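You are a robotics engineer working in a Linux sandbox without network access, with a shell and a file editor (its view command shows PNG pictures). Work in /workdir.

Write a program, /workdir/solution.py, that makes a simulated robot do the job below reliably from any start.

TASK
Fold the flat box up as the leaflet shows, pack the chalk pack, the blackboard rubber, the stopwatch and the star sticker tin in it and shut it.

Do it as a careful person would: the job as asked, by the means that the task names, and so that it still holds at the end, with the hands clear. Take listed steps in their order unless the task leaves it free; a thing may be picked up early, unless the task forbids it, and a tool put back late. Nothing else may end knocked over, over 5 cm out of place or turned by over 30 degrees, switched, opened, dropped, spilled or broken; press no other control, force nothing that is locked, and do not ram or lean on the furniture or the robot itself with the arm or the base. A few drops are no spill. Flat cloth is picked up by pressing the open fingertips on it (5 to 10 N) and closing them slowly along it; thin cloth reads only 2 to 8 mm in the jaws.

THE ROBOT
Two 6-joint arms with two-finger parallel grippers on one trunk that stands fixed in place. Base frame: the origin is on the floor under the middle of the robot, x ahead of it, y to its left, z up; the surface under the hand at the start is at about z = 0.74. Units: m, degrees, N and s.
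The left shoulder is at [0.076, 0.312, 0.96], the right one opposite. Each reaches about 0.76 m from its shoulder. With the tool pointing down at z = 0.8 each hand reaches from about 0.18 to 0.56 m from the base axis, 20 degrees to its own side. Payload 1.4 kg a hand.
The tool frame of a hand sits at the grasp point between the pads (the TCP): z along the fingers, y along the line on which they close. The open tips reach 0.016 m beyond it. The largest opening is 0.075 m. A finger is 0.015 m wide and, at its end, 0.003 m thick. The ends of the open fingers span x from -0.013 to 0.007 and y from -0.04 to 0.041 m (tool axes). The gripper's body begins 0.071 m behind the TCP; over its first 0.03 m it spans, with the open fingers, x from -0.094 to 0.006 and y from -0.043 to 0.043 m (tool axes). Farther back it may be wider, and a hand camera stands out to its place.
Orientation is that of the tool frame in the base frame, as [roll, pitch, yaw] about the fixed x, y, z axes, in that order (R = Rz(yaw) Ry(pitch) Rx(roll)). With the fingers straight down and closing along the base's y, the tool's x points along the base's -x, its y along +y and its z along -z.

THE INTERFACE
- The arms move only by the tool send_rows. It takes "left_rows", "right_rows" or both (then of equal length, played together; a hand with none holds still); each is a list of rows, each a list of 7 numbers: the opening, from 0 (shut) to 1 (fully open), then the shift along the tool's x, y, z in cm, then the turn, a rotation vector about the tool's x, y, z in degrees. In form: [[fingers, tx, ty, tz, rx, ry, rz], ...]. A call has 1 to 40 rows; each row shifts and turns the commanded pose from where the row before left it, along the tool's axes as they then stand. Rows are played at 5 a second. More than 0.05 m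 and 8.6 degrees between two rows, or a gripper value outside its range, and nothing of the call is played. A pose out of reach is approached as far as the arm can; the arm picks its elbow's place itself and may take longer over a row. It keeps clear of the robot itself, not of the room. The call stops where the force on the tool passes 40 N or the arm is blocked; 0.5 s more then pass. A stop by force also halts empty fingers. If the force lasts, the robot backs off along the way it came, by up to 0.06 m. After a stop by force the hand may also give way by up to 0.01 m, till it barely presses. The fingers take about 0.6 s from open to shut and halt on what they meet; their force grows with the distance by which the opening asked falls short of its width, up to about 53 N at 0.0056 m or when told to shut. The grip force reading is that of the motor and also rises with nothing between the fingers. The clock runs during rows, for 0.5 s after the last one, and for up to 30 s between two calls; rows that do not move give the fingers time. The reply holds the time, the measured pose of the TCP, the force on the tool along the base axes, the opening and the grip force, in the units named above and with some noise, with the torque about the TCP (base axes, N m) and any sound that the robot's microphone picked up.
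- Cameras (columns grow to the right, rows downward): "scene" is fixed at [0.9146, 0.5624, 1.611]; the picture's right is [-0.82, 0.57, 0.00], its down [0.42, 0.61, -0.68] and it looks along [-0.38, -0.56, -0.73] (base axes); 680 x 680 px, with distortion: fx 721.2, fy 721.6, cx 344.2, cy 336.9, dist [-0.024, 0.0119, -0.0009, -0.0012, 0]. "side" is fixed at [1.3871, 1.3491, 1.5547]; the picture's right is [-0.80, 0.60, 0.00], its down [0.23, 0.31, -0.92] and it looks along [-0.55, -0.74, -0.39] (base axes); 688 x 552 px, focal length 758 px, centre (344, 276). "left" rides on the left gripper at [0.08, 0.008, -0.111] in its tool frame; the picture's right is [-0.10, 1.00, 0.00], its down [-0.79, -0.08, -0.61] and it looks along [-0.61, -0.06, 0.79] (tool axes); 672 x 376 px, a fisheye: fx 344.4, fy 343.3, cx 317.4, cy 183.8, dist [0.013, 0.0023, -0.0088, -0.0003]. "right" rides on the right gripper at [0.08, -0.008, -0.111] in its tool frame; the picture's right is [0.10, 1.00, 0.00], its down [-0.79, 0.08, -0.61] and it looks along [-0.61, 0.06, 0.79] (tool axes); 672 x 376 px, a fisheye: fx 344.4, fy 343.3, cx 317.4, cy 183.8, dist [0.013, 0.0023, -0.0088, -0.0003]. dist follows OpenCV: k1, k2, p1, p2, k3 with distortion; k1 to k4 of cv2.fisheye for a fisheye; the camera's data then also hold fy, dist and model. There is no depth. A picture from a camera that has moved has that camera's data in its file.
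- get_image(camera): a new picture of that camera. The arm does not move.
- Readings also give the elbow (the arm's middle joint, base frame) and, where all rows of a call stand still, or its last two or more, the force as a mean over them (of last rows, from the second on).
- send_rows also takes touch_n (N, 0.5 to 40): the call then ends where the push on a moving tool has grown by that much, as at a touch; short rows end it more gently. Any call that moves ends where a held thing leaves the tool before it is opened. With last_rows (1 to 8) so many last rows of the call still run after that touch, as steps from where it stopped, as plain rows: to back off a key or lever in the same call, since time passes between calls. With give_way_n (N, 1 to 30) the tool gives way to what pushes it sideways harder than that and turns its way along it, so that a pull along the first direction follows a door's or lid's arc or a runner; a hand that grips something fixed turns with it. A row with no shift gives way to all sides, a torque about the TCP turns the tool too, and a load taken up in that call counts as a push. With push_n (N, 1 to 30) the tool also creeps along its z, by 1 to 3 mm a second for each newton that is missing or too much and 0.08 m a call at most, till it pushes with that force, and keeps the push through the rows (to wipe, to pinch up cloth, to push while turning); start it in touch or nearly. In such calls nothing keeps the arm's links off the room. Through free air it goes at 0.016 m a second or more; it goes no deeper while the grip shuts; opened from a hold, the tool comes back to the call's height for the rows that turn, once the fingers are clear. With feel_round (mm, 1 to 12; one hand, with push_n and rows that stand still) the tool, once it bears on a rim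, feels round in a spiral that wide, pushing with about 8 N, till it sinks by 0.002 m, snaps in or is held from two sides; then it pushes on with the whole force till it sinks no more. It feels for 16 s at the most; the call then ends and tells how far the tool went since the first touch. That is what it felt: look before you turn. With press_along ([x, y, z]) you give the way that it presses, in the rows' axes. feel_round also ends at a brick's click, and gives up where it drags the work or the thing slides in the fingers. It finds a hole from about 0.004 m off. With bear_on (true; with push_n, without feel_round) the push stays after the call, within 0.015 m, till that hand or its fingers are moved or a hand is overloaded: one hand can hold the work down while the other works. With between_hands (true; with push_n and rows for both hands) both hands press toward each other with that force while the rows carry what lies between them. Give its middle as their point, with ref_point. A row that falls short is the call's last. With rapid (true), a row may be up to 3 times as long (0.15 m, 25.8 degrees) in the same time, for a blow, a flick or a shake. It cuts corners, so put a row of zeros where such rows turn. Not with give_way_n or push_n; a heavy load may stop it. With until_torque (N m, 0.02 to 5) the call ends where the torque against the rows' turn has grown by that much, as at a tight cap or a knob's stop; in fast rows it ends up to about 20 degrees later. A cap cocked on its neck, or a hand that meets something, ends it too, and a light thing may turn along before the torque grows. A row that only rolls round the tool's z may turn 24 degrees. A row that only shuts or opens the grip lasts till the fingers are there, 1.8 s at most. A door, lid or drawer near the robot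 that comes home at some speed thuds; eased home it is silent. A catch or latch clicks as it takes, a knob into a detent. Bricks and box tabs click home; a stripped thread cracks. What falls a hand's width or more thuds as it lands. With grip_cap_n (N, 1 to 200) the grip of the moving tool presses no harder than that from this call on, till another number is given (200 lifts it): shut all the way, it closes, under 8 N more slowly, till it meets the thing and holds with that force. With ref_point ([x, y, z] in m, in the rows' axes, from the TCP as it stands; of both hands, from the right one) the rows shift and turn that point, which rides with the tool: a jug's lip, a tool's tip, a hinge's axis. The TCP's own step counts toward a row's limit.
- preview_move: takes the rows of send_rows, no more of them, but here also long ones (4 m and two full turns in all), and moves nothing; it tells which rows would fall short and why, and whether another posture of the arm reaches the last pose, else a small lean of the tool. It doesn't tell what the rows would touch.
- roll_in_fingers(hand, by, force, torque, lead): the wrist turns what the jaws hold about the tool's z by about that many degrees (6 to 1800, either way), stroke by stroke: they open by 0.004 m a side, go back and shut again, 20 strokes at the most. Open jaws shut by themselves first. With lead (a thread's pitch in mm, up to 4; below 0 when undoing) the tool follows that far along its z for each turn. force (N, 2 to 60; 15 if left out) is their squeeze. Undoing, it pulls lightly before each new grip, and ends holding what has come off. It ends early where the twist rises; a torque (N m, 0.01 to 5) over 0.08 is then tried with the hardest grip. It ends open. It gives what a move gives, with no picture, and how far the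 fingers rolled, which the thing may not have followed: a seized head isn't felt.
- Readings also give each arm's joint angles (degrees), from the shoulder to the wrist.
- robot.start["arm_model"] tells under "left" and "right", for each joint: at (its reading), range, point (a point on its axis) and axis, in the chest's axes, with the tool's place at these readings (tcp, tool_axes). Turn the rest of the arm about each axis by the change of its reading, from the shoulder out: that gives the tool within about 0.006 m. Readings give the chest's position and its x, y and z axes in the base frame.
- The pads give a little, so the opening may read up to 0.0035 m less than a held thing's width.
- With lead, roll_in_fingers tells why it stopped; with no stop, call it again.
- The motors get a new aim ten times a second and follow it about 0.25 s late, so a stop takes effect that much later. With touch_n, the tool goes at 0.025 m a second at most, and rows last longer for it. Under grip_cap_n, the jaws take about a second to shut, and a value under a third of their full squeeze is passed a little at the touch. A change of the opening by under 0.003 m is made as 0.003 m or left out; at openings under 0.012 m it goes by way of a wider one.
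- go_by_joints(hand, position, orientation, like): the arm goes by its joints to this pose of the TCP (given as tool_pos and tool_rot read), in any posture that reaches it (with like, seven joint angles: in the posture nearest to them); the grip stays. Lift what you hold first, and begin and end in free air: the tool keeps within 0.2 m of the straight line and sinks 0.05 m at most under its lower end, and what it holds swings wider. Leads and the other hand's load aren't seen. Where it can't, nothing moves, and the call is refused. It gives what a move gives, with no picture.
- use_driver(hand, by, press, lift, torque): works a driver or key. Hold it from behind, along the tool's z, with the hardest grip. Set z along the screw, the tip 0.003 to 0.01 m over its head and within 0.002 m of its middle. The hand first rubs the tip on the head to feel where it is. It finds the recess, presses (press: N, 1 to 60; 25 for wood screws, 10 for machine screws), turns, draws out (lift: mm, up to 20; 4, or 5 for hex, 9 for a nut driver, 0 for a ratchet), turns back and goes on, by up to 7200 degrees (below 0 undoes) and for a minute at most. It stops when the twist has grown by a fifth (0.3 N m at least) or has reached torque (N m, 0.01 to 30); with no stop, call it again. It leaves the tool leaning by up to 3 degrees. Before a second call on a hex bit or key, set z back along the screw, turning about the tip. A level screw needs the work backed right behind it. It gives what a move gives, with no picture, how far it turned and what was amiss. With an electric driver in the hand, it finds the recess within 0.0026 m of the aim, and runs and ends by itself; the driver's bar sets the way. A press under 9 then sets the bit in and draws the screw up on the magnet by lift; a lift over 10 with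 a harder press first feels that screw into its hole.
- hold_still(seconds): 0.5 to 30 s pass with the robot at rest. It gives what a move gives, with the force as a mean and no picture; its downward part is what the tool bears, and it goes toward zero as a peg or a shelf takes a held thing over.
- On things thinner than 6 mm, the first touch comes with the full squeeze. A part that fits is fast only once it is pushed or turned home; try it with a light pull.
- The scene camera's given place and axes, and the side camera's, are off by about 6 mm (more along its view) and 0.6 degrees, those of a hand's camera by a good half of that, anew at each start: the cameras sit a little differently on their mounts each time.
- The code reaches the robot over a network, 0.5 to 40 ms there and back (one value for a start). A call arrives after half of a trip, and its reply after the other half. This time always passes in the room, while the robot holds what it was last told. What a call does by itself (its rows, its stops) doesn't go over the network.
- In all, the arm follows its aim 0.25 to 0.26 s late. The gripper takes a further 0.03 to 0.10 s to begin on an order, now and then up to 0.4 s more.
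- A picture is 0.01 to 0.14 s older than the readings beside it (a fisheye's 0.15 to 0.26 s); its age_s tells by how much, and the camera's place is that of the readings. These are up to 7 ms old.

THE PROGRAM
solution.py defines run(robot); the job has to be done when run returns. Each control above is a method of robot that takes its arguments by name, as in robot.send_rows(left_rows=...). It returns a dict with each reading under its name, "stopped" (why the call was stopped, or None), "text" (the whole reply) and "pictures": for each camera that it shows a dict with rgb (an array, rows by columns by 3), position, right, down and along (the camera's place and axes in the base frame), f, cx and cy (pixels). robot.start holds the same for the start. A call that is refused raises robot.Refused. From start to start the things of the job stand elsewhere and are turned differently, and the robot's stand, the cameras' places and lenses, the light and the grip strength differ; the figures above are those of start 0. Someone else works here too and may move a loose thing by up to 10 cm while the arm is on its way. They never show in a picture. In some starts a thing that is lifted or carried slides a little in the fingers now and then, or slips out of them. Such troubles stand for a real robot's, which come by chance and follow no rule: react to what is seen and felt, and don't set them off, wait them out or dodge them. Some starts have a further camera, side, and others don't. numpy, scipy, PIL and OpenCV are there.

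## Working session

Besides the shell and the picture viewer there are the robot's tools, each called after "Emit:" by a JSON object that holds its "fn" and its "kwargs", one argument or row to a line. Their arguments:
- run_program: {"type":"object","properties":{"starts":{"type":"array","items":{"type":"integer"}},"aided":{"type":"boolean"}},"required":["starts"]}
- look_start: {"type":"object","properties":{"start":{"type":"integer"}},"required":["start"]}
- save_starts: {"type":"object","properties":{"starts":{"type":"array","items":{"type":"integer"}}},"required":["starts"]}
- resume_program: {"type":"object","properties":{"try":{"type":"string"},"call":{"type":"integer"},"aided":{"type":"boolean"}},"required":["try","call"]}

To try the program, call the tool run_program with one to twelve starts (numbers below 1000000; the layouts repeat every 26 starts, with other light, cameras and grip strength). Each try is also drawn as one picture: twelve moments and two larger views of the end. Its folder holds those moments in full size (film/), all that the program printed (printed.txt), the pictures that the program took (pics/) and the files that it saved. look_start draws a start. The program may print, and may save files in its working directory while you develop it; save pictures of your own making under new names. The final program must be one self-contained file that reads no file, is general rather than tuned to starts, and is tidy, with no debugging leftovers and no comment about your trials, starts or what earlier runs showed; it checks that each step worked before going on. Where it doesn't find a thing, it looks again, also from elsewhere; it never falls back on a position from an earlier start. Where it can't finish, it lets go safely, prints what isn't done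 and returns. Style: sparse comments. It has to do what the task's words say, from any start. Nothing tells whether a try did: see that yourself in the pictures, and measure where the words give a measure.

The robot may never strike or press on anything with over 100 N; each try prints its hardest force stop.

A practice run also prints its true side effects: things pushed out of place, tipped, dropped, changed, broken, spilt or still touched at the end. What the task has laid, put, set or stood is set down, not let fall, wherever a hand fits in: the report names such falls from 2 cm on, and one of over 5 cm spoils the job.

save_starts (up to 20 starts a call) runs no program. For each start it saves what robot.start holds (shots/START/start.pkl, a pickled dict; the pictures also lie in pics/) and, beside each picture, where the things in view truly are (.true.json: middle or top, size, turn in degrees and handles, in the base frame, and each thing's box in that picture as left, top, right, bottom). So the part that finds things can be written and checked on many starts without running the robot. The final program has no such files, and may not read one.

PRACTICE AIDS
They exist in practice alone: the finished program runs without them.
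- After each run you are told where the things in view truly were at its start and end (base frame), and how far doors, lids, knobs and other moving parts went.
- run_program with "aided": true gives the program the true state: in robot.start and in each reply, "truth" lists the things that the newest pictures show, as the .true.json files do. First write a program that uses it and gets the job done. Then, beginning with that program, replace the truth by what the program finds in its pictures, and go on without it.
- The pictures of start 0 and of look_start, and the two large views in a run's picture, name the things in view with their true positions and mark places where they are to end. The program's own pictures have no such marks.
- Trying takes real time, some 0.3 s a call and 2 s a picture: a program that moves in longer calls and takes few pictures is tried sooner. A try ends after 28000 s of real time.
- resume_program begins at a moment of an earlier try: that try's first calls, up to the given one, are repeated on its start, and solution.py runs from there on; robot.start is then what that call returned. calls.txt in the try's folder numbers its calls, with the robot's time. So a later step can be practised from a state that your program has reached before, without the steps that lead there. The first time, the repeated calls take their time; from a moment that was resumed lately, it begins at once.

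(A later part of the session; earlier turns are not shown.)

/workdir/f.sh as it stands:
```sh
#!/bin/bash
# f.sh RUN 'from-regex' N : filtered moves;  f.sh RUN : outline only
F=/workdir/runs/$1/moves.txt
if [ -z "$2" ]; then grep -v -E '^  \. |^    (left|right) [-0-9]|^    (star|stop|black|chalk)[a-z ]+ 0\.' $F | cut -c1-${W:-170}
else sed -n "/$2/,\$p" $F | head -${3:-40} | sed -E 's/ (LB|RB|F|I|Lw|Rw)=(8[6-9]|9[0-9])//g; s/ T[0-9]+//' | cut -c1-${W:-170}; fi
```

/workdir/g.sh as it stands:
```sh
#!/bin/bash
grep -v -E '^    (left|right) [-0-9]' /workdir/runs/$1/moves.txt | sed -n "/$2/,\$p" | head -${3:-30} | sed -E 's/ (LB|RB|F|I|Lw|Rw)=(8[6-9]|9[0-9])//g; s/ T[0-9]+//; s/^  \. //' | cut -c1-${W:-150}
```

Emit:
{"fn": "run_program", "kwargs": {
  "starts": [97,93,94,95,96,99,75,77],
  "aided": true
}}

```text
start 97: the program ran to its end; ended at 1545 s after 1101 calls; force stops 0; side effects: none; picture: runs/094_start97/film.png
truly, at the start (base frame, m): flat box middle [0.45, -0.059, 0.741], turned -134.0 degrees; chalk pack middle [0.662, 0.129, 0.754], turned 138.0 degrees; flat box inside top [0.451, -0.061, 0.743], turned -134.0 degrees; blackboard rubber middle [0.727, 0.195, 0.754], turned 131.0 degrees; stopwatch middle [0.582, 0.209, 0.753], turned 145.0 degrees; star sticker tin middle [0.651, 0.274, 0.753], turned 120.0 degrees; flat box right front ear middle [0.281, -0.073, 0.741], turned to -0.0 degrees (shut 90.0, open 0.0); flat box wall top middle [0.349, 0.037, 0.741], turned to -0.0 degrees (shut 90.0, open 0.0); flat box inner wall middle [0.329, 0.056, 0.741], turned to -0.0 degrees (shut 90.0, open 0.0); flat box front wall middle [0.369, 0.018, 0.741], turned to -0.0 degrees (shut 90.0, open 0.0); flat box right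 side middle [0.362, -0.151, 0.741], turned to 0.0 degrees (shut 90.0, open 0.0); flat box left front ear middle [0.455, 0.109, 0.741], turned to -0.0 degrees (shut 90.0, open 0.0); flat box right back ear middle [0.442, -0.227, 0.741], turned to 0.0 degrees (shut 90.0, open 0.0); flat box back wall middle [0.53, -0.136, 0.741], turned to -0.0 degrees (shut 90.0, open 0.0); flat box left side middle [0.537, 0.032, 0.741], turned to 0.0 degrees (shut 90.0, open 0.0); flat box left back ear middle [0.617, -0.045, 0.741], turned to 0.0 degrees (shut 90.0, open 0.0)
truly, at the end (base frame, m): flat box middle [0.336, -0.104, 0.741], turned -119.0 degrees; chalk pack middle [0.332, -0.05, 0.753], turned 61.0 degrees; flat box inside top [0.337, -0.105, 0.743], turned -119.0 degrees; blackboard rubber middle [0.381, -0.096, 0.753], turned 60.0 degrees; stopwatch middle [0.288, -0.137, 0.752], turned 72.0 degrees; star sticker tin middle [0.343, -0.172, 0.752], turned 23.0 degrees; flat box right back ear middle [0.372, -0.209, 0.766], turned to 90.8 degrees (shut 90.0, open 0.0); flat box right side middle [0.286, -0.192, 0.766], turned to 90.0 degrees (shut 90.0, open 0.0); flat box right lid wing middle [0.29, -0.19, 0.768], turned to 87.9 degrees (shut 90.0, open 0.0); flat box back wall middle [0.411, -0.146, 0.766], turned to 90.5 degrees (shut 90.0, open 0.0); flat box lid middle [0.34, -0.106, 0.787], turned to 92.2 degrees (shut 90.0, open 0.0); flat box right front ear middle [0.228, -0.126, 0.766], turned to 89.6 degrees (shut 90.0, open 0.0); flat box wall top middle [0.263, -0.063, 0.791], turned to 81.5 degrees (shut 90.0, open 0.0); flat box lid flap middle [0.274, -0.069, 0.763], turned to 103.3 degrees (shut 90.0, open 0.0); flat box left back ear middle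 [0.445, -0.08, 0.766], turned to 90.1 degrees (shut 90.0, open 0.0); flat box inner wall middle [0.267, -0.065, 0.767], turned to 97.6 degrees (shut 90.0, open 0.0)
truly, parts that move: flat box right front ear turns from 90 (shut) to 0 (open) degrees: -0 at the start, -69.3 to 140.1 on the way, 89.6 at the end; flat box wall top turns from 90 (shut) to 0 (open) degrees: -0 at the start, -0.1 to 98.5 on the way, 81.5 at the end; flat box inner wall turns from 90 (shut) to 0 (open) degrees: -0 at the start, -0 to 110.3 on the way, 97.6 at the end; flat box front wall turns from 90 (shut) to 0 (open) degrees: -0 at the start, -0.8 to 90.6 on the way, 89.5 at the end; flat box right side turns from 90 (shut) to 0 (open) degrees: 0 at the start, 0 to 157.9 on the way, 90 at the end; flat box left front ear turns from 90 (shut) to 0 (open) degrees: -0 at the start, -76.6 to 140.1 on the way, 89.6 at the end; flat box right back ear turns from 90 (shut) to 0 (open) degrees: 0 at the start, -69.3 to 152.5 on the way, 90.8 at the end; flat box back wall turns from 90 (shut) to 0 (open) degrees: -0 at the start, -0 to 90.5 on the way, 90.5 at the end
The box is folded, packed and shut.
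real s 2073 cpu 191  lb:d rfe:c! lfe:! lbe:c fw:c bw:c t:c lw:c sst:c br:s! sl:s

start 93: the program ran to its end; ended at 1753 s after 1285 calls; force stops 0; side effects: none; picture: runs/094_start93/film.png
truly, at the start (base frame, m): flat box middle [0.372, -0.145, 0.741], turned -139.0 degrees; chalk pack middle [0.554, 0.128, 0.754], turned -7.0 degrees; flat box inside top [0.373, -0.146, 0.743], turned -139.0 degrees; blackboard rubber middle [0.54, 0.036, 0.754], turned -14.0 degrees; stopwatch middle [0.666, 0.11, 0.753], turned 0.0 degrees; star sticker tin middle [0.648, 0.016, 0.753], turned -25.0 degrees; flat box front wall middle [0.299, -0.06, 0.741], turned to -0.0 degrees (shut 90.0, open 0.0); flat box wall top middle [0.281, -0.039, 0.741], turned to -0.0 degrees (shut 90.0, open 0.0); flat box right side middle [0.276, -0.227, 0.741], turned to 0.0 degrees (shut 90.0, open 0.0); flat box right front ear middle [0.203, -0.142, 0.741], turned to -0.0 degrees (shut 90.0, open 0.0); flat box inner wall middle [0.263, -0.019, 0.741], turned to -0.0 degrees (shut 90.0, open 0.0); flat box left front ear middle [0.394, 0.023, 0.741], turned to -0.0 degrees (shut 90.0, open 0.0); flat box back wall middle [0.444, -0.229, 0.741], turned to -0.0 degrees (shut 90.0, open 0.0); flat box left side middle [0.467, -0.062, 0.741], turned to 0.0 degrees (shut 90.0, open 0.0); flat box right back ear middle [0.349, -0.311, 0.741], turned to 0.0 degrees (shut 90.0, open 0.0); flat box left back ear middle [0.539, -0.146, 0.741], turned to 0.0 degrees (shut 90.0, open 0.0)
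truly, at the end (base frame, m): flat box middle [0.364, -0.101, 0.741], turned -118.0 degrees; chalk pack middle [0.355, -0.055, 0.753], turned -118.0 degrees; flat box inside top [0.365, -0.101, 0.743], turned -118.0 degrees; blackboard rubber middle [0.417, -0.079, 0.753], turned -118.0 degrees; stopwatch middle [0.314, -0.131, 0.752], turned 46.0 degrees; star sticker tin middle [0.376, -0.17, 0.752], turned -62.0 degrees; flat box right back ear middle [0.402, -0.205, 0.766], turned to 90.0 degrees (shut 90.0, open 0.0); flat box right side middle [0.316, -0.19, 0.766], turned to 89.5 degrees (shut 90.0, open 0.0); flat box right lid wing middle [0.32, -0.188, 0.768], turned to 87.8 degrees (shut 90.0, open 0.0); leaflet middle [0.651, -0.491, 0.873], turned -140.0 degrees; flat box back wall middle [0.44, -0.141, 0.766], turned to 90.5 degrees (shut 90.0, open 0.0); flat box lid middle [0.368, -0.103, 0.787], turned to 92.2 degrees (shut 90.0, open 0.0); flat box right front ear middle [0.256, -0.126, 0.766], turned to 89.6 degrees (shut 90.0, open 0.0); flat box wall top middle [0.29, -0.061, 0.791], turned to 79.9 degrees (shut 90.0, open 0.0); flat box lid flap middle [0.301, -0.067, 0.763], turned to 103.3 degrees (shut 90.0, open 0.0); flat box inner wall middle [0.293, -0.063, 0.768], turned to 99.2 degrees (shut 90.0, open 0.0)
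truly, parts that move: flat box front wall turns from 90 (shut) to 0 (open) degrees: -0 at the start, -1.9 to 90.6 on the way, 89.5 at the end; flat box wall top turns from 90 (shut) to 0 (open) degrees: -0 at the start, -0.1 to 98.5 on the way, 79.9 at the end; flat box right side turns from 90 (shut) to 0 (open) degrees: 0 at the start, -0.1 to 148.2 on the way, 89.5 at the end; flat box right front ear turns from 90 (shut) to 0 (open) degrees: -0 at the start, -34.6 to 138.8 on the way, 89.6 at the end; flat box inner wall turns from 90 (shut) to 0 (open) degrees: -0 at the start, -0 to 110 on the way, 99.2 at the end; flat box left front ear turns from 90 (shut) to 0 (open) degrees: -0 at the start, -76.6 to 140.3 on the way, 89.6 at the end; flat box back wall turns from 90 (shut) to 0 (open) degrees: -0 at the start, -2.2 to 90.5 on the way, 90.5 at the end; flat box left side turns from 90 (shut) to 0 (open) degrees: 0 at the start, 0 to 160.2 on the way, 90 at the end
The box is folded, packed and shut.
real s 2298 cpu 228 s lb:d rs:c rfe:c! lfe:! lbe:c fw:c bw:c rw:c t:c lw:c sst:c ps:c!!!! sl:cs

start 94: the program ran to its end; ended at 1590 s after 1118 calls; force stops 0; side effects: none; picture: runs/094_start94/film.png
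truly, at the start (base frame, m): flat box middle [0.405, -0.113, 0.741], turned -146.0 degrees; chalk pack middle [0.544, 0.218, 0.754], turned 2.0 degrees; flat box inside top [0.406, -0.114, 0.743], turned -146.0 degrees; blackboard rubber middle [0.545, 0.125, 0.754], turned -5.0 degrees; stopwatch middle [0.658, 0.217, 0.753], turned 9.0 degrees; star sticker tin middle [0.655, 0.122, 0.753], turned -16.0 degrees; flat box right front ear middle [0.238, -0.09, 0.741], turned to -0.0 degrees (shut 90.0, open 0.0); flat box front wall middle [0.343, -0.02, 0.741], turned to -0.0 degrees (shut 90.0, open 0.0); flat box wall top middle [0.327, 0.003, 0.741], turned to -0.0 degrees (shut 90.0, open 0.0); flat box inner wall middle [0.312, 0.025, 0.741], turned to -0.0 degrees (shut 90.0, open 0.0); flat box right side middle [0.301, -0.183, 0.741], turned to 0.0 degrees (shut 90.0, open 0.0); flat box left front ear middle [0.447, 0.051, 0.741], turned to -0.0 degrees (shut 90.0, open 0.0); flat box right back ear middle [0.363, -0.275, 0.741], turned to 0.0 degrees (shut 90.0, open 0.0); flat box back wall middle [0.468, -0.205, 0.741], turned to -0.0 degrees (shut 90.0, open 0.0); flat box left side middle [0.51, -0.042, 0.741], turned to 0.0 degrees (shut 90.0, open 0.0); flat box left back ear middle [0.572, -0.134, 0.741], turned to 0.0 degrees (shut 90.0, open 0.0)
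truly, at the end (base frame, m): flat box middle [0.34, -0.097, 0.741], turned -118.0 degrees; chalk pack middle [0.332, -0.052, 0.753], turned -119.0 degrees; flat box inside top [0.342, -0.097, 0.743], turned -118.0 degrees; blackboard rubber middle [0.392, -0.076, 0.753], turned -118.0 degrees; stopwatch middle [0.295, -0.128, 0.752], turned -11.0 degrees; star sticker tin middle [0.348, -0.161, 0.752], turned -54.0 degrees; flat box right back ear middle [0.378, -0.201, 0.766], turned to 90.1 degrees (shut 90.0, open 0.0); flat box right side middle [0.292, -0.186, 0.766], turned to 90.0 degrees (shut 90.0, open 0.0); flat box right lid wing middle [0.296, -0.184, 0.768], turned to 87.9 degrees (shut 90.0, open 0.0); leaflet middle [0.659, -0.495, 0.873], turned -142.0 degrees; flat box back wall middle [0.416, -0.138, 0.766], turned to 90.5 degrees (shut 90.0, open 0.0); flat box lid middle [0.344, -0.099, 0.787], turned to 92.2 degrees (shut 90.0, open 0.0); flat box right front ear middle [0.233, -0.12, 0.766], turned to 89.6 degrees (shut 90.0, open 0.0); desk things tray middle [0.596, 0.176, 0.746], turned 0.0 degrees; flat box wall top middle [0.267, -0.057, 0.791], turned to 81.5 degrees (shut 90.0, open 0.0); flat box lid flap middle [0.278, -0.063, 0.763], turned to 103.3 degrees (shut 90.0, open 0.0)
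truly, parts that move: flat box right front ear turns from 90 (shut) to 0 (open) degrees: -0 at the start, -37.7 to 139.5 on the way, 89.6 at the end; flat box front wall turns from 90 (shut) to 0 (open) degrees: -0 at the start, -1.4 to 90.6 on the way, 89.5 at the end; flat box wall top turns from 90 (shut) to 0 (open) degrees: -0 at the start, -0.1 to 98.6 on the way, 81.5 at the end; flat box inner wall turns from 90 (shut) to 0 (open) degrees: -0 at the start, -0.1 to 112.1 on the way, 97.6 at the end; flat box right side turns from 90 (shut) to 0 (open) degrees: 0 at the start, 0 to 148.9 on the way, 90 at the end; flat box left front ear turns from 90 (shut) to 0 (open) degrees: -0 at the start, -75.8 to 139.8 on the way, 89.6 at the end; flat box right back ear turns from 90 (shut) to 0 (open) degrees: 0 at the start, -37.6 to 152 on the way, 90.1 at the end; flat box back wall turns from 90 (shut) to 0 (open) degrees: -0 at the start, -5.8 to 90.5 on the way, 90.5 at the end
The box is folded, packed and shut.
real s 2082 cpu 203  lb:d rs:c rfe:c! lfe:! bw:c rw:c t:c lw:c sst:cs! sl:s

start 95: the program ran to its end; ended at 1536 s after 1115 calls; force stops 0; side effects: none; picture: runs/094_start95/film.png
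truly, at the start (base frame, m): flat box middle [0.364, -0.149, 0.741], turned -119.0 degrees; chalk pack middle [0.55, 0.078, 0.754], turned 56.0 degrees; flat box inside top [0.365, -0.149, 0.743], turned -119.0 degrees; blackboard rubber middle [0.626, 0.025, 0.754], turned 49.0 degrees; stopwatch middle [0.617, 0.17, 0.753], turned 63.0 degrees; star sticker tin middle [0.692, 0.112, 0.753], turned 38.0 degrees; flat box front wall middle [0.267, -0.095, 0.741], turned to -0.0 degrees (shut 90.0, open 0.0); flat box wall top middle [0.242, -0.081, 0.741], turned to -0.0 degrees (shut 90.0, open 0.0); flat box right front ear middle [0.205, -0.204, 0.741], turned to -0.0 degrees (shut 90.0, open 0.0); flat box right side middle [0.303, -0.259, 0.741], turned to 0.0 degrees (shut 90.0, open 0.0); flat box inner wall middle [0.218, -0.068, 0.741], turned to -0.0 degrees (shut 90.0, open 0.0); flat box left front ear middle [0.327, 0.016, 0.741], turned to -0.0 degrees (shut 90.0, open 0.0); flat box left side middle [0.425, -0.038, 0.741], turned to 0.0 degrees (shut 90.0, open 0.0); flat box back wall middle [0.461, -0.203, 0.741], turned to -0.0 degrees (shut 90.0, open 0.0); flat box right back ear middle [0.4, -0.313, 0.741], turned to 0.0 degrees (shut 90.0, open 0.0); flat box left back ear middle [0.522, -0.092, 0.741], turned to 0.0 degrees (shut 90.0, open 0.0)
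truly, at the end (base frame, m): flat box middle [0.349, -0.096, 0.741], turned -117.0 degrees; chalk pack middle [0.341, -0.05, 0.753], turned -117.0 degrees; flat box inside top [0.351, -0.097, 0.743], turned -117.0 degrees; blackboard rubber middle [0.4, -0.074, 0.753], turned -117.0 degrees; stopwatch middle [0.307, -0.127, 0.752], turned -5.0 degrees; star sticker tin middle [0.361, -0.156, 0.752], turned -85.0 degrees; flat box right back ear middle [0.389, -0.2, 0.766], turned to 90.1 degrees (shut 90.0, open 0.0); flat box right side middle [0.303, -0.186, 0.766], turned to 90.1 degrees (shut 90.0, open 0.0); flat box right lid wing middle [0.307, -0.184, 0.768], turned to 87.9 degrees (shut 90.0, open 0.0); flat box back wall middle [0.426, -0.135, 0.766], turned to 90.5 degrees (shut 90.0, open 0.0); flat box lid middle [0.353, -0.098, 0.787], turned to 92.2 degrees (shut 90.0, open 0.0); flat box right front ear middle [0.242, -0.122, 0.766], turned to 89.6 degrees (shut 90.0, open 0.0); leaflet middle [0.71, -0.537, 0.873], turned -136.0 degrees; flat box wall top middle [0.275, -0.058, 0.791], turned to 82.1 degrees (shut 90.0, open 0.0); flat box lid flap middle [0.286, -0.064, 0.763], turned to 103.3 degrees (shut 90.0, open 0.0); flat box inner wall middle [0.278, -0.06, 0.767], turned to 97.0 degrees (shut 90.0, open 0.0)
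truly, parts that move: flat box front wall turns from 90 (shut) to 0 (open) degrees: -0 at the start, -2.6 to 90.6 on the way, 89.5 at the end; flat box wall top turns from 90 (shut) to 0 (open) degrees: -0 at the start, -0.1 to 98.6 on the way, 82.1 at the end; flat box right front ear turns from 90 (shut) to 0 (open) degrees: -0 at the start, -36.7 to 140.2 on the way, 89.6 at the end; flat box right side turns from 90 (shut) to 0 (open) degrees: 0 at the start, 0 to 148.7 on the way, 90.1 at the end; flat box inner wall turns from 90 (shut) to 0 (open) degrees: -0 at the start, -0.1 to 110.2 on the way, 97 at the end; flat box left front ear turns from 90 (shut) to 0 (open) degrees: -0 at the start, -76.4 to 139.3 on the way, 89.6 at the end; flat box left side turns from 90 (shut) to 0 (open) degrees: 0 at the start, 0 to 160.1 on the way, 90.1 at the end; flat box back wall turns from 90 (shut) to 0 (open) degrees: -0 at the start, -0.3 to 90.5 on the way, 90.5 at the end
The box is folded, packed and shut.
real s 2082 cpu 197 s lb:d rfe:c! lfe:! bw:c t:c lw:c sst:c ps:s! sl:s

start 96: the program ran to its end; ended at 2107 s after 1502 calls; force stops 0; side effects: none; picture: runs/094_start96/film.png
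truly, at the start (base frame, m): flat box middle [0.328, 0.156, 0.741], turned -100.0 degrees; chalk pack middle [0.406, 0.564, 0.754], turned 15.0 degrees; flat box inside top [0.33, 0.156, 0.743], turned -100.0 degrees; blackboard rubber middle [0.427, 0.473, 0.754], turned 8.0 degrees; stopwatch middle [0.517, 0.587, 0.753], turned 22.0 degrees; star sticker tin middle [0.535, 0.494, 0.753], turned -3.0 degrees; flat box right side middle [0.306, 0.032, 0.741], turned to 0.0 degrees (shut 90.0, open 0.0); flat box right front ear middle [0.195, 0.052, 0.741], turned to -0.0 degrees (shut 90.0, open 0.0); flat box right back ear middle [0.415, 0.013, 0.741], turned to 0.0 degrees (shut 90.0, open 0.0); flat box front wall middle [0.219, 0.176, 0.741], turned to -0.0 degrees (shut 90.0, open 0.0); flat box wall top middle [0.191, 0.181, 0.741], turned to -0.0 degrees (shut 90.0, open 0.0); flat box inner wall middle [0.165, 0.186, 0.741], turned to -0.0 degrees (shut 90.0, open 0.0); flat box back wall middle [0.438, 0.137, 0.741], turned to -0.0 degrees (shut 90.0, open 0.0); flat box right lid wing middle [0.525, 0.003, 0.741], turned to 0.0 degrees (shut 90.0, open 0.0); flat box left side middle [0.351, 0.281, 0.741], turned to 0.0 degrees (shut 90.0, open 0.0); flat box left front ear middle [0.24, 0.3, 0.741], turned to -0.0 degrees (shut 90.0, open 0.0)
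truly, at the end (base frame, m): flat box middle [0.31, -0.081, 0.741], turned -124.0 degrees; chalk pack middle [0.301, -0.039, 0.753], turned -121.0 degrees; flat box inside top [0.311, -0.082, 0.743], turned -124.0 degrees; blackboard rubber middle [0.344, -0.069, 0.753], turned -114.0 degrees; stopwatch middle [0.244, -0.107, 0.752], turned 144.0 degrees; star sticker tin middle [0.285, -0.135, 0.752], turned -149.0 degrees; desk things tray middle [0.467, 0.527, 0.746], turned 12.0 degrees; flat box right back ear middle [0.301, -0.194, 0.766], turned to 172.0 degrees (shut 90.0, open 0.0); flat box right lid wing middle [0.291, -0.179, 0.78], turned to 106.5 degrees (shut 90.0, open 0.0); flat box right side middle [0.253, -0.166, 0.766], turned to 88.6 degrees (shut 90.0, open 0.0); flat box lid middle [0.35, -0.108, 0.797], turned to 125.0 degrees (shut 90.0, open 0.0); flat box back wall middle [0.398, -0.141, 0.756], turned to 36.4 degrees (shut 90.0, open 0.0); flat box lid flap middle [0.284, -0.064, 0.802], turned to 103.4 degrees (shut 90.0, open 0.0); flat box wall top middle [0.24, -0.035, 0.791], turned to 82.8 degrees (shut 90.0, open 0.0); flat box left lid wing middle [0.394, -0.027, 0.78], turned to 105.8 degrees (shut 90.0, open 0.0); flat box inner wall middle [0.244, -0.037, 0.767], turned to 96.3 degrees (shut 90.0, open 0.0)
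truly, parts that move: flat box right side turns from 90 (shut) to 0 (open) degrees: 0 at the start, 0 to 159.8 on the way, 88.6 at the end; flat box right front ear turns from 90 (shut) to 0 (open) degrees: -0 at the start, -75.5 to 138.7 on the way, 89.9 at the end; flat box right back ear turns from 90 (shut) to 0 (open) degrees: 0 at the start, -75.5 to 172 on the way, 172 at the end; flat box front wall turns from 90 (shut) to 0 (open) degrees: -0 at the start, -2.7 to 90.6 on the way, 89.5 at the end; flat box wall top turns from 90 (shut) to 0 (open) degrees: -0 at the start, -0.1 to 98.4 on the way, 82.8 at the end; flat box inner wall turns from 90 (shut) to 0 (open) degrees: -0 at the start, -0.1 to 99.9 on the way, 96.3 at the end; flat box back wall turns from 90 (shut) to 0 (open) degrees: -0 at the start, -6.6 to 57.9 on the way, 36.4 at the end; flat box right lid wing turns from 90 (shut) to 0 (open) degrees: 0 at the start, -0.1 to 142.4 on the way, 106.5 at the end
Stuck at: the box is out of sight. Not done: shutting it.
real s 2795 cpu 329  lb:ddd rs:ccccccc!!!!!!!!! ls:c rfe:c! lfe:! fw:c bw:c rw:c t:c ct:c! lw:c!! sst:c br:!

start 99: the program ran to its end; ended at 1755 s after 1236 calls; force stops 1, the hardest at 40 N; side effects: none; picture: runs/094_start99/film.png
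truly, at the start (base frame, m): flat box middle [0.382, -0.114, 0.741], turned -128.0 degrees; chalk pack middle [0.654, 0.284, 0.754], turned -44.0 degrees; flat box inside top [0.383, -0.115, 0.743], turned -128.0 degrees; blackboard rubber middle [0.587, 0.219, 0.754], turned -51.0 degrees; stopwatch middle [0.732, 0.202, 0.753], turned -37.0 degrees; star sticker tin middle [0.661, 0.138, 0.753], turned -62.0 degrees; flat box front wall middle [0.294, -0.046, 0.741], turned to -0.0 degrees (shut 90.0, open 0.0); flat box right side middle [0.305, -0.214, 0.741], turned to 0.0 degrees (shut 90.0, open 0.0); flat box right front ear middle [0.216, -0.145, 0.741], turned to -0.0 degrees (shut 90.0, open 0.0); flat box wall top middle [0.272, -0.029, 0.741], turned to -0.0 degrees (shut 90.0, open 0.0); flat box inner wall middle [0.25, -0.013, 0.741], turned to -0.0 degrees (shut 90.0, open 0.0); flat box back wall middle [0.47, -0.182, 0.741], turned to -0.0 degrees (shut 90.0, open 0.0); flat box right back ear middle [0.393, -0.282, 0.741], turned to 0.0 degrees (shut 90.0, open 0.0); flat box left side middle [0.459, -0.015, 0.741], turned to 0.0 degrees (shut 90.0, open 0.0); flat box left front ear middle [0.37, 0.054, 0.741], turned to -0.0 degrees (shut 90.0, open 0.0); flat box left back ear middle [0.547, -0.082, 0.741], turned to 0.0 degrees (shut 90.0, open 0.0)
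truly, at the end (base frame, m): flat box middle [0.307, -0.087, 0.741], turned -129.0 degrees; chalk pack middle [0.303, -0.045, 0.753], turned -122.0 degrees; flat box inside top [0.308, -0.088, 0.743], turned -129.0 degrees; blackboard rubber middle [0.345, -0.078, 0.753], turned -112.0 degrees; stopwatch middle [0.235, -0.106, 0.752], turned -129.0 degrees; star sticker tin middle [0.264, -0.15, 0.752], turned -146.0 degrees; flat box right lid wing middle [0.288, -0.194, 0.81], turned to 94.0 degrees (shut 90.0, open 0.0); flat box right back ear middle [0.289, -0.199, 0.766], turned to 172.0 degrees (shut 90.0, open 0.0); flat box lid middle [0.359, -0.129, 0.822], turned to 105.9 degrees (shut 90.0, open 0.0); flat box right side middle [0.243, -0.167, 0.766], turned to 88.7 degrees (shut 90.0, open 0.0); flat box back wall middle [0.391, -0.154, 0.755], turned to 32.2 degrees (shut 90.0, open 0.0); flat box lid flap middle [0.304, -0.085, 0.859], turned to 103.4 degrees (shut 90.0, open 0.0); flat box left back ear middle [0.416, -0.079, 0.767], turned to 94.9 degrees (shut 90.0, open 0.0); flat box right front ear middle [0.196, -0.092, 0.767], turned to 89.9 degrees (shut 90.0, open 0.0); desk things tray middle [0.66, 0.213, 0.746], turned -47.0 degrees; flat box left lid wing middle [0.432, -0.039, 0.828], turned to -13.6 degrees (shut 90.0, open 0.0)
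truly, parts that move: flat box front wall turns from 90 (shut) to 0 (open) degrees: -0 at the start, -2.7 to 90.6 on the way, 89.5 at the end; flat box right side turns from 90 (shut) to 0 (open) degrees: 0 at the start, 0 to 149.4 on the way, 88.7 at the end; flat box right front ear turns from 90 (shut) to 0 (open) degrees: -0 at the start, -39.9 to 139.2 on the way, 89.9 at the end; flat box wall top turns from 90 (shut) to 0 (open) degrees: -0 at the start, -0.1 to 98.5 on the way, 83.2 at the end; flat box inner wall turns from 90 (shut) to 0 (open) degrees: -0 at the start, -0 to 100.4 on the way, 95.9 at the end; flat box back wall turns from 90 (shut) to 0 (open) degrees: -0 at the start, -0 to 60.2 on the way, 32.2 at the end; flat box right back ear turns from 90 (shut) to 0 (open) degrees: 0 at the start, -39.9 to 172 on the way, 172 at the end; flat box left side turns from 90 (shut) to 0 (open) degrees: 0 at the start, 0 to 160.2 on the way, 88.7 at the end
The box is folded, packed and shut.
real s 2354 cpu 280  rfe:c lfe:! fw:c fw:c bw:c t:c ct:! lw:c sst:cs! br:! sl:c!s

start 75: the program ran to its end; ended at 1495 s after 1092 calls; force stops 0; side effects: none; picture: runs/094_start75/film.png
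truly, at the start (base frame, m): flat box middle [0.4, -0.201, 0.741], turned -106.0 degrees; chalk pack middle [0.541, 0.167, 0.754], turned 39.0 degrees; flat box inside top [0.401, -0.202, 0.743], turned -106.0 degrees; blackboard rubber middle [0.597, 0.093, 0.754], turned 32.0 degrees; stopwatch middle [0.632, 0.235, 0.753], turned 46.0 degrees; star sticker tin middle [0.687, 0.157, 0.753], turned 21.0 degrees; flat box left front ear middle [0.326, -0.049, 0.741], turned to -0.0 degrees (shut 90.0, open 0.0); flat box front wall middle [0.293, -0.171, 0.741], turned to -0.0 degrees (shut 90.0, open 0.0); flat box wall top middle [0.266, -0.163, 0.741], turned to -0.0 degrees (shut 90.0, open 0.0); flat box inner wall middle [0.24, -0.156, 0.741], turned to -0.0 degrees (shut 90.0, open 0.0); flat box left side middle [0.434, -0.08, 0.741], turned to 0.0 degrees (shut 90.0, open 0.0); flat box right front ear middle [0.257, -0.292, 0.741], turned to -0.0 degrees (shut 90.0, open 0.0); flat box right side middle [0.365, -0.323, 0.741], turned to 0.0 degrees (shut 90.0, open 0.0); flat box left back ear middle [0.541, -0.111, 0.741], turned to 0.0 degrees (shut 90.0, open 0.0); flat box back wall middle [0.507, -0.232, 0.741], turned to -0.0 degrees (shut 90.0, open 0.0); desk things tray middle [0.611, 0.159, 0.746], turned 36.0 degrees
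truly, at the end (base frame, m): flat box middle [0.343, -0.095, 0.741], turned -119.0 degrees; chalk pack middle [0.335, -0.046, 0.753], turned 62.0 degrees; flat box inside top [0.344, -0.096, 0.743], turned -119.0 degrees; blackboard rubber middle [0.393, -0.075, 0.753], turned -118.0 degrees; stopwatch middle [0.289, -0.124, 0.752], turned 71.0 degrees; star sticker tin middle [0.349, -0.157, 0.752], turned 7.0 degrees; flat box right back ear middle [0.38, -0.2, 0.766], turned to 90.0 degrees (shut 90.0, open 0.0); flat box right side middle [0.294, -0.184, 0.766], turned to 90.0 degrees (shut 90.0, open 0.0); flat box right lid wing middle [0.298, -0.182, 0.768], turned to 87.9 degrees (shut 90.0, open 0.0); flat box back wall middle [0.418, -0.136, 0.766], turned to 90.5 degrees (shut 90.0, open 0.0); flat box lid middle [0.347, -0.097, 0.787], turned to 92.2 degrees (shut 90.0, open 0.0); flat box right front ear middle [0.235, -0.118, 0.766], turned to 89.6 degrees (shut 90.0, open 0.0); flat box wall top middle [0.269, -0.055, 0.791], turned to 82.0 degrees (shut 90.0, open 0.0); leaflet middle [0.737, -0.512, 0.873], turned -141.0 degrees; flat box lid flap middle [0.28, -0.061, 0.763], turned to 103.3 degrees (shut 90.0, open 0.0); flat box left back ear middle [0.451, -0.07, 0.766], turned to 90.1 degrees (shut 90.0, open 0.0)
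truly, parts that move: flat box left front ear turns from 90 (shut) to 0 (open) degrees: -0 at the start, -76.9 to 139.5 on the way, 89.6 at the end; flat box front wall turns from 90 (shut) to 0 (open) degrees: -0 at the start, -0.6 to 90.6 on the way, 89.5 at the end; flat box wall top turns from 90 (shut) to 0 (open) degrees: -0 at the start, -0.1 to 98.5 on the way, 82 at the end; flat box inner wall turns from 90 (shut) to 0 (open) degrees: -0 at the start, -0 to 110.6 on the way, 97.1 at the end; flat box left side turns from 90 (shut) to 0 (open) degrees: 0 at the start, 0 to 160.3 on the way, 90.1 at the end; flat box right front ear turns from 90 (shut) to 0 (open) degrees: -0 at the start, -53 to 139.6 on the way, 89.6 at the end; flat box right side turns from 90 (shut) to 0 (open) degrees: 0 at the start, 0 to 153 on the way, 90 at the end; flat box left back ear turns from 90 (shut) to 0 (open) degrees: 0 at the start, -76.9 to 152.9 on the way, 90.1 at the end
The box is folded, packed and shut.
real s 2052 cpu 192  lb:d rfe:c! lfe:! bw:c t:c lw:c sst:cs! br:s! sl:s

start 77: the program ran to its end; ended at 1600 s after 1155 calls; force stops 0; side effects: none; picture: runs/094_start77/film.png
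truly, at the start (base frame, m): flat box middle [0.382, -0.203, 0.741], turned -166.0 degrees; chalk pack middle [0.623, 0.113, 0.754], turned -126.0 degrees; flat box inside top [0.382, -0.204, 0.743], turned -166.0 degrees; blackboard rubber middle [0.549, 0.17, 0.754], turned -133.0 degrees; stopwatch middle [0.552, 0.024, 0.753], turned -119.0 degrees; star sticker tin middle [0.479, 0.085, 0.753], turned -144.0 degrees; flat box front wall middle [0.355, -0.095, 0.741], turned to -0.0 degrees (shut 90.0, open 0.0); flat box wall top middle [0.348, -0.068, 0.741], turned to -0.0 degrees (shut 90.0, open 0.0); flat box right front ear middle [0.232, -0.125, 0.741], turned to -0.0 degrees (shut 90.0, open 0.0); flat box inner wall middle [0.341, -0.041, 0.741], turned to -0.0 degrees (shut 90.0, open 0.0); flat box right side middle [0.26, -0.234, 0.741], turned to 0.0 degrees (shut 90.0, open 0.0); flat box left front ear middle [0.477, -0.063, 0.741], turned to -0.0 degrees (shut 90.0, open 0.0); flat box left side middle [0.504, -0.172, 0.741], turned to 0.0 degrees (shut 90.0, open 0.0); flat box back wall middle [0.409, -0.311, 0.741], turned to -0.0 degrees (shut 90.0, open 0.0); flat box right back ear middle [0.287, -0.341, 0.741], turned to 0.0 degrees (shut 90.0, open 0.0); flat box left back ear middle [0.531, -0.279, 0.741], turned to 0.0 degrees (shut 90.0, open 0.0)
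truly, at the end (base frame, m): flat box middle [0.341, -0.103, 0.741], turned -117.0 degrees; chalk pack middle [0.336, -0.054, 0.753], turned 63.0 degrees; flat box inside top [0.343, -0.104, 0.743], turned -117.0 degrees; blackboard rubber middle [0.387, -0.096, 0.753], turned 62.0 degrees; stopwatch middle [0.304, -0.135, 0.752], turned -87.0 degrees; star sticker tin middle [0.352, -0.171, 0.752], turned 110.0 degrees; flat box right back ear middle [0.382, -0.207, 0.766], turned to 90.2 degrees (shut 90.0, open 0.0); flat box right side middle [0.295, -0.194, 0.766], turned to 90.0 degrees (shut 90.0, open 0.0); flat box right lid wing middle [0.299, -0.191, 0.768], turned to 87.9 degrees (shut 90.0, open 0.0); flat box back wall middle [0.418, -0.143, 0.766], turned to 90.5 degrees (shut 90.0, open 0.0); flat box right front ear middle [0.234, -0.13, 0.766], turned to 89.6 degrees (shut 90.0, open 0.0); flat box lid middle [0.345, -0.105, 0.787], turned to 92.2 degrees (shut 90.0, open 0.0); flat box wall top middle [0.267, -0.065, 0.791], turned to 80.6 degrees (shut 90.0, open 0.0); flat box lid flap middle [0.278, -0.071, 0.763], turned to 103.3 degrees (shut 90.0, open 0.0); flat box inner wall middle [0.27, -0.067, 0.768], turned to 98.5 degrees (shut 90.0, open 0.0); flat box front wall middle [0.264, -0.064, 0.766], turned to 89.5 degrees (shut 90.0, open 0.0)
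truly, parts that move: flat box front wall turns from 90 (shut) to 0 (open) degrees: -0 at the start, -1.1 to 90.6 on the way, 89.5 at the end; flat box wall top turns from 90 (shut) to 0 (open) degrees: -0 at the start, -0.1 to 98.3 on the way, 80.6 at the end; flat box right front ear turns from 90 (shut) to 0 (open) degrees: -0 at the start, -51.6 to 139.8 on the way, 89.6 at the end; flat box inner wall turns from 90 (shut) to 0 (open) degrees: -0 at the start, -0 to 109.9 on the way, 98.5 at the end; flat box right side turns from 90 (shut) to 0 (open) degrees: 0 at the start, 0 to 152.6 on the way, 90 at the end; flat box left front ear turns from 90 (shut) to 0 (open) degrees: -0 at the start, -78 to 139.3 on the way, 89.6 at the end; flat box left side turns from 90 (shut) to 0 (open) degrees: 0 at the start, 0 to 160.6 on the way, 90.1 at the end; flat box back wall turns from 90 (shut) to 0 (open) degrees: -0 at the start, -0 to 90.5 on the way, 90.5 at the end
The box is folded, packed and shut.
real s 2091 cpu 213 s lb:ddd rfe:c lfe:! lbe:c fw:c bw:c t:c lw:c sst:c sl:s
```

```bash
cd /workdir; W=175 ./g.sh 094_start99 'creasing the tuck' 52; W=170 ./f.sh 094_start99 | sed -n '/left wing/,$p' | grep -E 'look|shut|STOP|stopp|jam' | tail -12
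```

```text
creasing the tuck at (365,-103,207)
#637 d(-5,10)-1 |l (-76,-82,88) F(3,-7,-1) w36
#639 d(-5,10)-1 |r (80,149,202) F(6,-2,-4) w40
#641 d(-5,10)-1 |r (52,269,198) F(6,-8,-3) w49
#645 d(-5,10)-1 |l (-76,-83,24) F(0,0,3) w36
#647 d(-5,12)-2 |l (-75,-83,22) F(2,-2,8) w9
#649 d(-5,12)-2 lid=7 tk=88 |l (-75,-83,22) F(0,2,9) w9 |r (43,234,164) F(-1,5,1) w49
#651 d(-5,12)-2 lid=7 tk=95 |l (-75,-83,22) F(1,2,10) w9 |r (43,227,165) F(-4,7,2) w49
#653 d(-5,12)-2 lid=8 tk=97 |l (-75,-83,22) F(2,1,9) w9 |r (42,220,168) F(-2,6,1) w34
#655 d(-5,12)-2 lid=13 |l (-75,-83,22) F(0,2,7) w9 |r (42,147,203) F(2,3,2) w31
#657 d(-5,12)-2 |l (-75,-83,22) F(1,1,8) w9 |r (42,148,200) F(-1,6,8) w31
#659 d(-5,12)-2 lid=33 |l (-75,-83,22) F(0,1,8) w9 |r (42,154,190) F(1,6,9) w31
#661 d(-5,12)-2 lid=78 tk=92 |l (-75,-83,22) F(0,0,8) w9 |r (41,150,167) F(1,3,7) w22
#663 d(-5,12)-2 lid=82 tk=86 |l (-75,-83,22) F(1,0,8) w9 |r (40,158,165) F(2,1,10) w0
#664 d(-5,12)-2 lid=82 tk=86 |l (-76,-83,22) F(1,1,8) w9
#666 d(-5,12)-2 lid=69 tk=84 |l (-76,-83,22) F(1,0,9) w9 |r (40,165,164) F(3,1,8) w60
#668 d(-5,12)-2 lid=42 tk=75 |l (-75,-83,22) F(1,1,8) w9 |r (41,249,168) F(4,-5,-1) w70
#670 d(-5,12)-2 lid=42 tk=75 |l (-78,-83,76) F(1,-1,-2) w30
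#677 d(-2,10)-1 B=6 lid=42 tk=75 |l (-161,-340,204) F(-1,-1,0) w30
#679 d(-2,10)-1 B=6 lid=42 tk=75 |r (82,152,203) F(-4,2,3) w70
#682 d(-1,10)-1 B=6 lid=42 tk=75 |r (124,179,172) F(-2,0,0) w75
#686 d(-2,11)-1 B=6 lid=42 tk=75 |r (173,279,204) F(2,-3,-2) w75
#688 d(-2,11)-1 B=6 lid=42 tk=75 |l (147,33,198) F(-3,-8,-4) w75
  look v5 s0.74 (368,-103,-154) #690 t1084 d(-2,11)-1 B=11/6 lid=36/42 tk=91/75
#692 d(-2,11)-1 tk=75 |l (-49,-84,87) F(0,2,2) w36
#694 d(-2,11)-1 lid=42 tk=75 |r (14,268,179) F(8,-8,-3) w50
#698 d(-2,11)-1 lid=42 tk=75 |l (-50,-84,23) F(0,0,1) w36
#700 d(-2,11)-1 lid=41 tk=75 |l (-49,-83,21) F(-1,3,6) w9
#702 d(-2,11)-1 lid=42 tk=88 |l (-50,-84,21) F(0,2,8) w9 |r (4,232,146) F(-2,5,2) w50
#704 d(-2,11)-1 lid=45 tk=96 |l (-50,-84,21) F(0,3,7) w9 |r (4,226,144) F(-3,6,2) w50
#706 d(-2,11)-1 lid=48 tk=95 |l (-50,-84,21) F(0,2,6) w9 |r (4,220,148) F(-6,8,2) w32
#708 d(-2,11)-1 lid=56 tk=93 |l (-50,-84,21) F(1,2,8) w9 |r (3,159,180) F(-3,4,1) w32
#710 d(-2,11)-1 lid=62 |l (-50,-84,21) F(0,1,7) w9 |r (4,155,173) F(-4,5,2) w32
#712 d(-2,11)-1 lid=70 tk=110 |l (-50,-84,21) F(0,1,8) w9 |r (4,153,162) F(-3,5,4) w32
#714 d(-2,11)-1 lid=74 tk=127 |l (-50,-84,21) F(-1,2,7) w9 |r (3,157,151) F(-1,3,6) w22
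#716 d(-2,11)-1 lid=74 tk=172 |l (-50,-84,21) F(0,3,7) w9 |r (3,174,143) F(4,0,5) w4
#717 d(-2,11)-1 lid=74 tk=172 |l (-49,-84,21) F(0,1,7) w9
#719 d(-2,11)-1 lid=47 tk=104 |l (-49,-84,21) F(0,2,7) w9 |r (4,175,130) F(-1,1,1) w60
#721 d(-2,11)-1 lid=43 tk=104 |l (-49,-84,21) F(0,1,8) w9 |r (2,252,154) F(5,-5,-1) w70
#723 d(-2,11)-1 lid=43 tk=104 |l (-51,-84,78) F(1,-4,-2) w30
  look v3 s0.75 (368,-103,-154) #728 t1137 d(-2,11)-1 B=20/6? lid=37/43 tk=110/104
folding in the left wing at (368,-103,206)
#730 d(-2,11)-1 lid=43 tk=104 |l (-76,-82,90) F(1,-6,0) w36
#732 d(-2,11)-1 tk=104 |r (170,278,206) F(-3,2,1) w70
#736 d(-2,11)-1 tk=104 |l (-75,-85,24) F(1,-3,3) w36
#738 d(-2,10)-1 tk=104 |l (-74,-86,21) F(1,-3,1) w9
#740 d(8,8)-2 B=14 |l (-75,-84,21) F(-4,-1,6) w9
#742 d(8,8)-2 B=14 |l (-76,-83,76) F(-2,1,-3) w30
  look v3 s0.81 (362,-86,-83) #747 t1157 d(10,8)-1
#749 d(10,8)-0 |l (-357,48,203) F(1,1,1) w30
#751 d(10,8)-0 B=14 lid=42 tk=104 |l (-165,205,121) F(0,-12,0) w50
#753 d(10,8)-0 lid=42 tk=104 |r (97,-87,67) F(1,1,1) w36
  look v2 s0.75 (351,-94,-113) #831 t1271 d(4,10)-1 Lw=61/56
  look v3 s0.77 (350,-95,-113) #867 t1303 d(2,10)-1
  look v3 s0.78 (351,-95,-113) #903 t1336 d(2,10)-1 LF=93/90
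    stopped in row 6 (left hand): the held thing left the tool; the commanded pose is now the measured one
  look v3 s0.81 (351,-93,-113) #931 t1361 d(4,11)-1 LF=94/90
  look v3 s0.82 (350,-95,-113) #967 t1392 d(2,10)-1 LF=94/90
  look v3 s0.80 (350,-95,-113) #1003 t1425 d(2,11)-1 LF=95/90
shutting the lid at (350,-95,247)
  look v3 s0.60 (309,-82,-117) #1079 t1544 d(2,13)-1 LF=95/90 F=94/90 B=44/31? lid=47/82 tk=104/103 Lw=76/-7? Rw=72/86
  look v3 s0.70 (346,-95,-114) #1125 t1620 d(3,13)-1 LF=93/90 F=94/90 I=94/90 lid=76/82 tk=120/103 Lw=76/-7
  look v3 s0.52 (301,-79,-127) #1191 t1715 d(3,10)-2 Rs=84/89 RF=85/90 I=94/90 B=90/32? lid=92/106 tk=100/103 Lw=88/-14 Rw=88/94
The box is folded, packed and shut.
```

```bash
cd /workdir && W=175 ./g.sh 094_start96 'creasing the tuck' 50 | grep -v '^#.*w7[45]$' | tail -42;  W=175 ./g.sh 094_start97 'creasing the tuck' 26
```

```text
#987 d(9,-2)+0 |l (-25,-85,88) F(3,-7,0) w36
#989 d(9,-2)+0 |r (52,269,197) F(7,-6,-3) w50
#993 d(9,-2)+0 |l (-25,-84,24) F(0,-1,1) w36
#995 d(9,-2)+0 |l (-25,-85,21) F(0,-2,6) w9
#997 d(9,-2)+0 lid=6 tk=85 |l (-25,-86,21) F(1,-2,8) w8 |r (41,232,165) F(0,2,3) w50
#999 d(9,-2)+0 lid=6 tk=95 |l (-25,-86,21) F(1,-2,6) w8 |r (40,226,161) F(-3,4,0) w50
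#1001 d(9,-2)+0 lid=7 tk=96 |l (-25,-86,21) F(1,-2,7) w8 |r (40,218,166) F(-3,5,1) w34
#1003 d(9,-2)+0 lid=12 |l (-25,-85,21) F(1,-1,7) w8 |r (39,148,201) F(-2,4,4) w34
#1005 d(8,-3)+0 lid=14 |l (-25,-86,21) F(1,-1,8) w8 |r (39,149,198) F(-2,7,7) w34
#1007 d(8,-3)+0 lid=22 tk=105 |l (-25,-85,21) F(0,-1,6) w8 |r (39,156,190) F(0,8,11) w31
#1009 d(8,-3)+0 lid=71 tk=96 |l (-25,-86,21) F(1,-2,6) w8 |r (39,151,168) F(1,3,7) w22
#1011 d(8,-3)+0 lid=79 tk=94 |l (-25,-86,21) F(1,-2,7) w8 |r (40,159,162) F(2,1,8) w0
#1012 d(8,-3)+0 lid=80 tk=95 |l (-25,-85,21) F(0,-1,7) w8
#1014 d(8,-3)+0 lid=67 |l (-25,-85,21) F(0,-2,7) w8 |r (39,162,162) F(2,2,7) w60
#1016 d(8,-3)+0 lid=41 tk=80 |l (-25,-86,21) F(1,-1,8) w8 |r (42,249,168) F(4,-4,-2) w70
#1018 d(8,-3)+0 lid=40 tk=80 |l (-26,-82,78) F(1,-1,-2) w30
#1025 d(3,-2)+0 B=6 lid=40 tk=80 |l (-162,-333,205) F(-3,3,2) w30
#1027 d(3,-2)+0 B=6 lid=40 tk=80 |r (77,157,205) F(-6,4,2) w70
  look v3 s0.71 (363,-99,-154) #1028 t1446 d(2,-3)-0 B=11/6 lid=35/40 tk=85/80
#1030 d(2,-3)-0 lid=40 tk=80 |l (-50,-83,88) F(1,-7,0) w36
#1032 d(2,-3)-0 lid=40 tk=80 |r (12,266,183) F(5,-5,-3) w50
#1036 d(2,-3)-0 lid=40 tk=80 |l (-49,-84,24) F(-2,1,1) w36
#1038 d(2,-3)-0 lid=40 tk=80 |l (-49,-84,22) F(-1,0,7) w9
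#1040 d(2,-3)-0 lid=40 tk=80 |l (-49,-84,22) F(1,0,7) w9 |r (1,233,147) F(0,1,2) w50
#1042 d(2,-3)-0 lid=40 tk=92 |l (-49,-84,22) F(0,0,8) w9 |r (1,230,142) F(-4,5,1) w50
#1044 d(2,-3)-0 lid=44 tk=87 |l (-49,-84,22) F(0,-1,7) w9 |r (1,225,147) F(-3,4,2) w33
#1046 d(2,-3)-0 lid=58 tk=88 |l (-49,-84,22) F(-1,0,7) w9 |r (1,135,187) F(-5,3,1) w33
#1048 d(2,-3)-0 lid=63 |l (-49,-84,22) F(0,0,6) w9 |r (1,132,179) F(-3,3,2) w33
#1050 d(2,-3)-0 lid=71 tk=108 |l (-49,-84,22) F(0,0,8) w9 |r (1,130,169) F(-1,3,3) w30
#1052 d(2,-3)-0 lid=82 tk=115 |l (-49,-84,22) F(-1,-1,8) w8 |r (1,135,156) F(6,-2,3) w22
#1054 d(2,-3)-0 lid=74 tk=162 |l (-50,-84,23) F(0,0,1) w8 |r (1,154,152) F(-1,0,0) w8 STOP 2 (right hand): the held thing left the tool;
#1056 d(2,-3)-0 lid=78 tk=172 |l (-50,-85,22) F(1,-4,3) w8 |r (1,154,148) F(4,-1,4) w4
#1057 d(2,-3)-0 lid=79 tk=172 |l (-50,-85,22) F(0,-2,4) w8
#1059 d(2,-3)-0 B=18 lid=52 tk=104 |l (-50,-85,22) F(0,0,3) w8 |r (1,152,142) F(-3,2,2) w60
#1061 d(2,-3)-0 lid=42 tk=104 |l (-50,-85,22) F(0,0,4) w8 |r (0,254,152) F(6,-4,-3) w70
#1063 d(2,-3)-0 lid=42 tk=104 |l (-49,-83,77) F(0,-2,-2) w30
  look v3 s0.78 (363,-98,-154) #1068 t1504 d(2,-2)+0 LF=93/90 B=14/18? lid=42/42 tk=103/104
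folding in the left wing at (363,-98,206)
#1070 d(2,-2)+0 |l (-73,-84,87) F(2,-4,-1) w36
#1072 d(2,-2)+0 |r (146,246,204) F(-4,2,2) w70
#1076 d(2,-2)+0 |l (-73,-85,22) F(1,1,1) w36
#1078 d(2,-4)+0 |l (-72,-86,19)e(3,-3,-5) F(1,-3,1) w9
creasing the tuck at (367,-101,208)
#696 d(7,4)-1 |l (-48,-82,87) F(1,-6,0) w36
#698 d(7,4)-1 |r (11,269,197) F(8,-8,-3) w50
#702 d(7,4)-1 |l (-47,-82,23) F(0,-1,1) w36
#704 d(7,4)-1 |l (-46,-84,19)e(4,-1,-5) F(-1,-2,7) w9
#706 d(7,4)-1 lid=6 tk=82 |l (-46,-84,19)e(4,-1,-5) F(0,1,7) w9 |r (0,237,161) F(-1,1,2) w50
#708 d(7,4)-1 lid=6 tk=93 |l (-46,-84,19)e(4,-1,-5) F(0,1,6) w9 |r (0,232,158) F(-6,8,1) w50
#710 d(7,4)-1 lid=7 tk=91 |l (-46,-84,19)e(4,-1,-5) F(-1,2,7) w9 |r (0,227,163) F(0,2,1) w34
#712 d(7,4)-1 lid=12 tk=106 |l (-46,-84,19)e(4,-1,-5) F(0,0,7) w9 |r (0,120,205) F(-4,3,2) w31
#714 d(7,4)-1 lid=13 tk=119 |l (-46,-84,19)e(4,-1,-5) F(0,2,6) w9 |r (-1,116,197) F(-4,4,5) w31
#716 d(8,4)-1 lid=13 tk=135 |l (-46,-84,19)e(4,-1,-5) F(0,0,6) w9 |r (-1,113,185) F(-3,3,4) w30
#718 d(8,4)-1 lid=14 tk=154 |l (-46,-84,19)e(4,-1,-5) F(0,1,6) w9 |r (-2,117,173) F(0,0,3) w21
#720 d(8,4)-1 tk=172 |l (-46,-84,19)e(4,-1,-5) F(0,1,7) w9 |r (-2,134,163) F(0,-1,4) w8
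#721 d(8,4)-1 tk=172 |l (-46,-84,19)e(4,-1,-5) F(0,0,7) w9
#723 d(8,4)-1 lid=10 tk=104 |l (-46,-84,19)e(4,-1,-5) F(0,0,8) w9 |r (0,133,158) F(-1,1,1) w60
#725 d(8,4)-1 lid=7 tk=104 |l (-46,-84,19)e(4,-1,-5) F(-1,0,7) w9 |r (1,254,162) F(5,-4,-1) w70
#727 d(8,4)-1 lid=7 tk=104 |l (-48,-82,77) F(0,1,-1) w30
#734 d(8,4)-1 |l (-218,-482,203) F(-4,1,1) w30
#736 d(8,4)-1 |r (83,152,202) F(-4,3,2) w70
  look v3 s0.77 (367,-100,-153) #737 t1146 d(9,5)-0 B=37/36 lid=6/7 tk=105/104
folding in the left wing at (367,-100,207)
#739 d(9,5)-0 |l (-72,-82,88) F(2,-7,0) w36
#741 d(9,5)-0 |r (181,277,202) F(1,-3,0) w70
#745 d(9,5)-0 |l (-71,-83,22) F(0,0,2) w36
#747 d(9,5)-1 |l (-71,-83,21) F(1,-2,2) w9
#749 d(6,-5)-1 |l (-72,-85,21) F(-7,-3,5) w9
```

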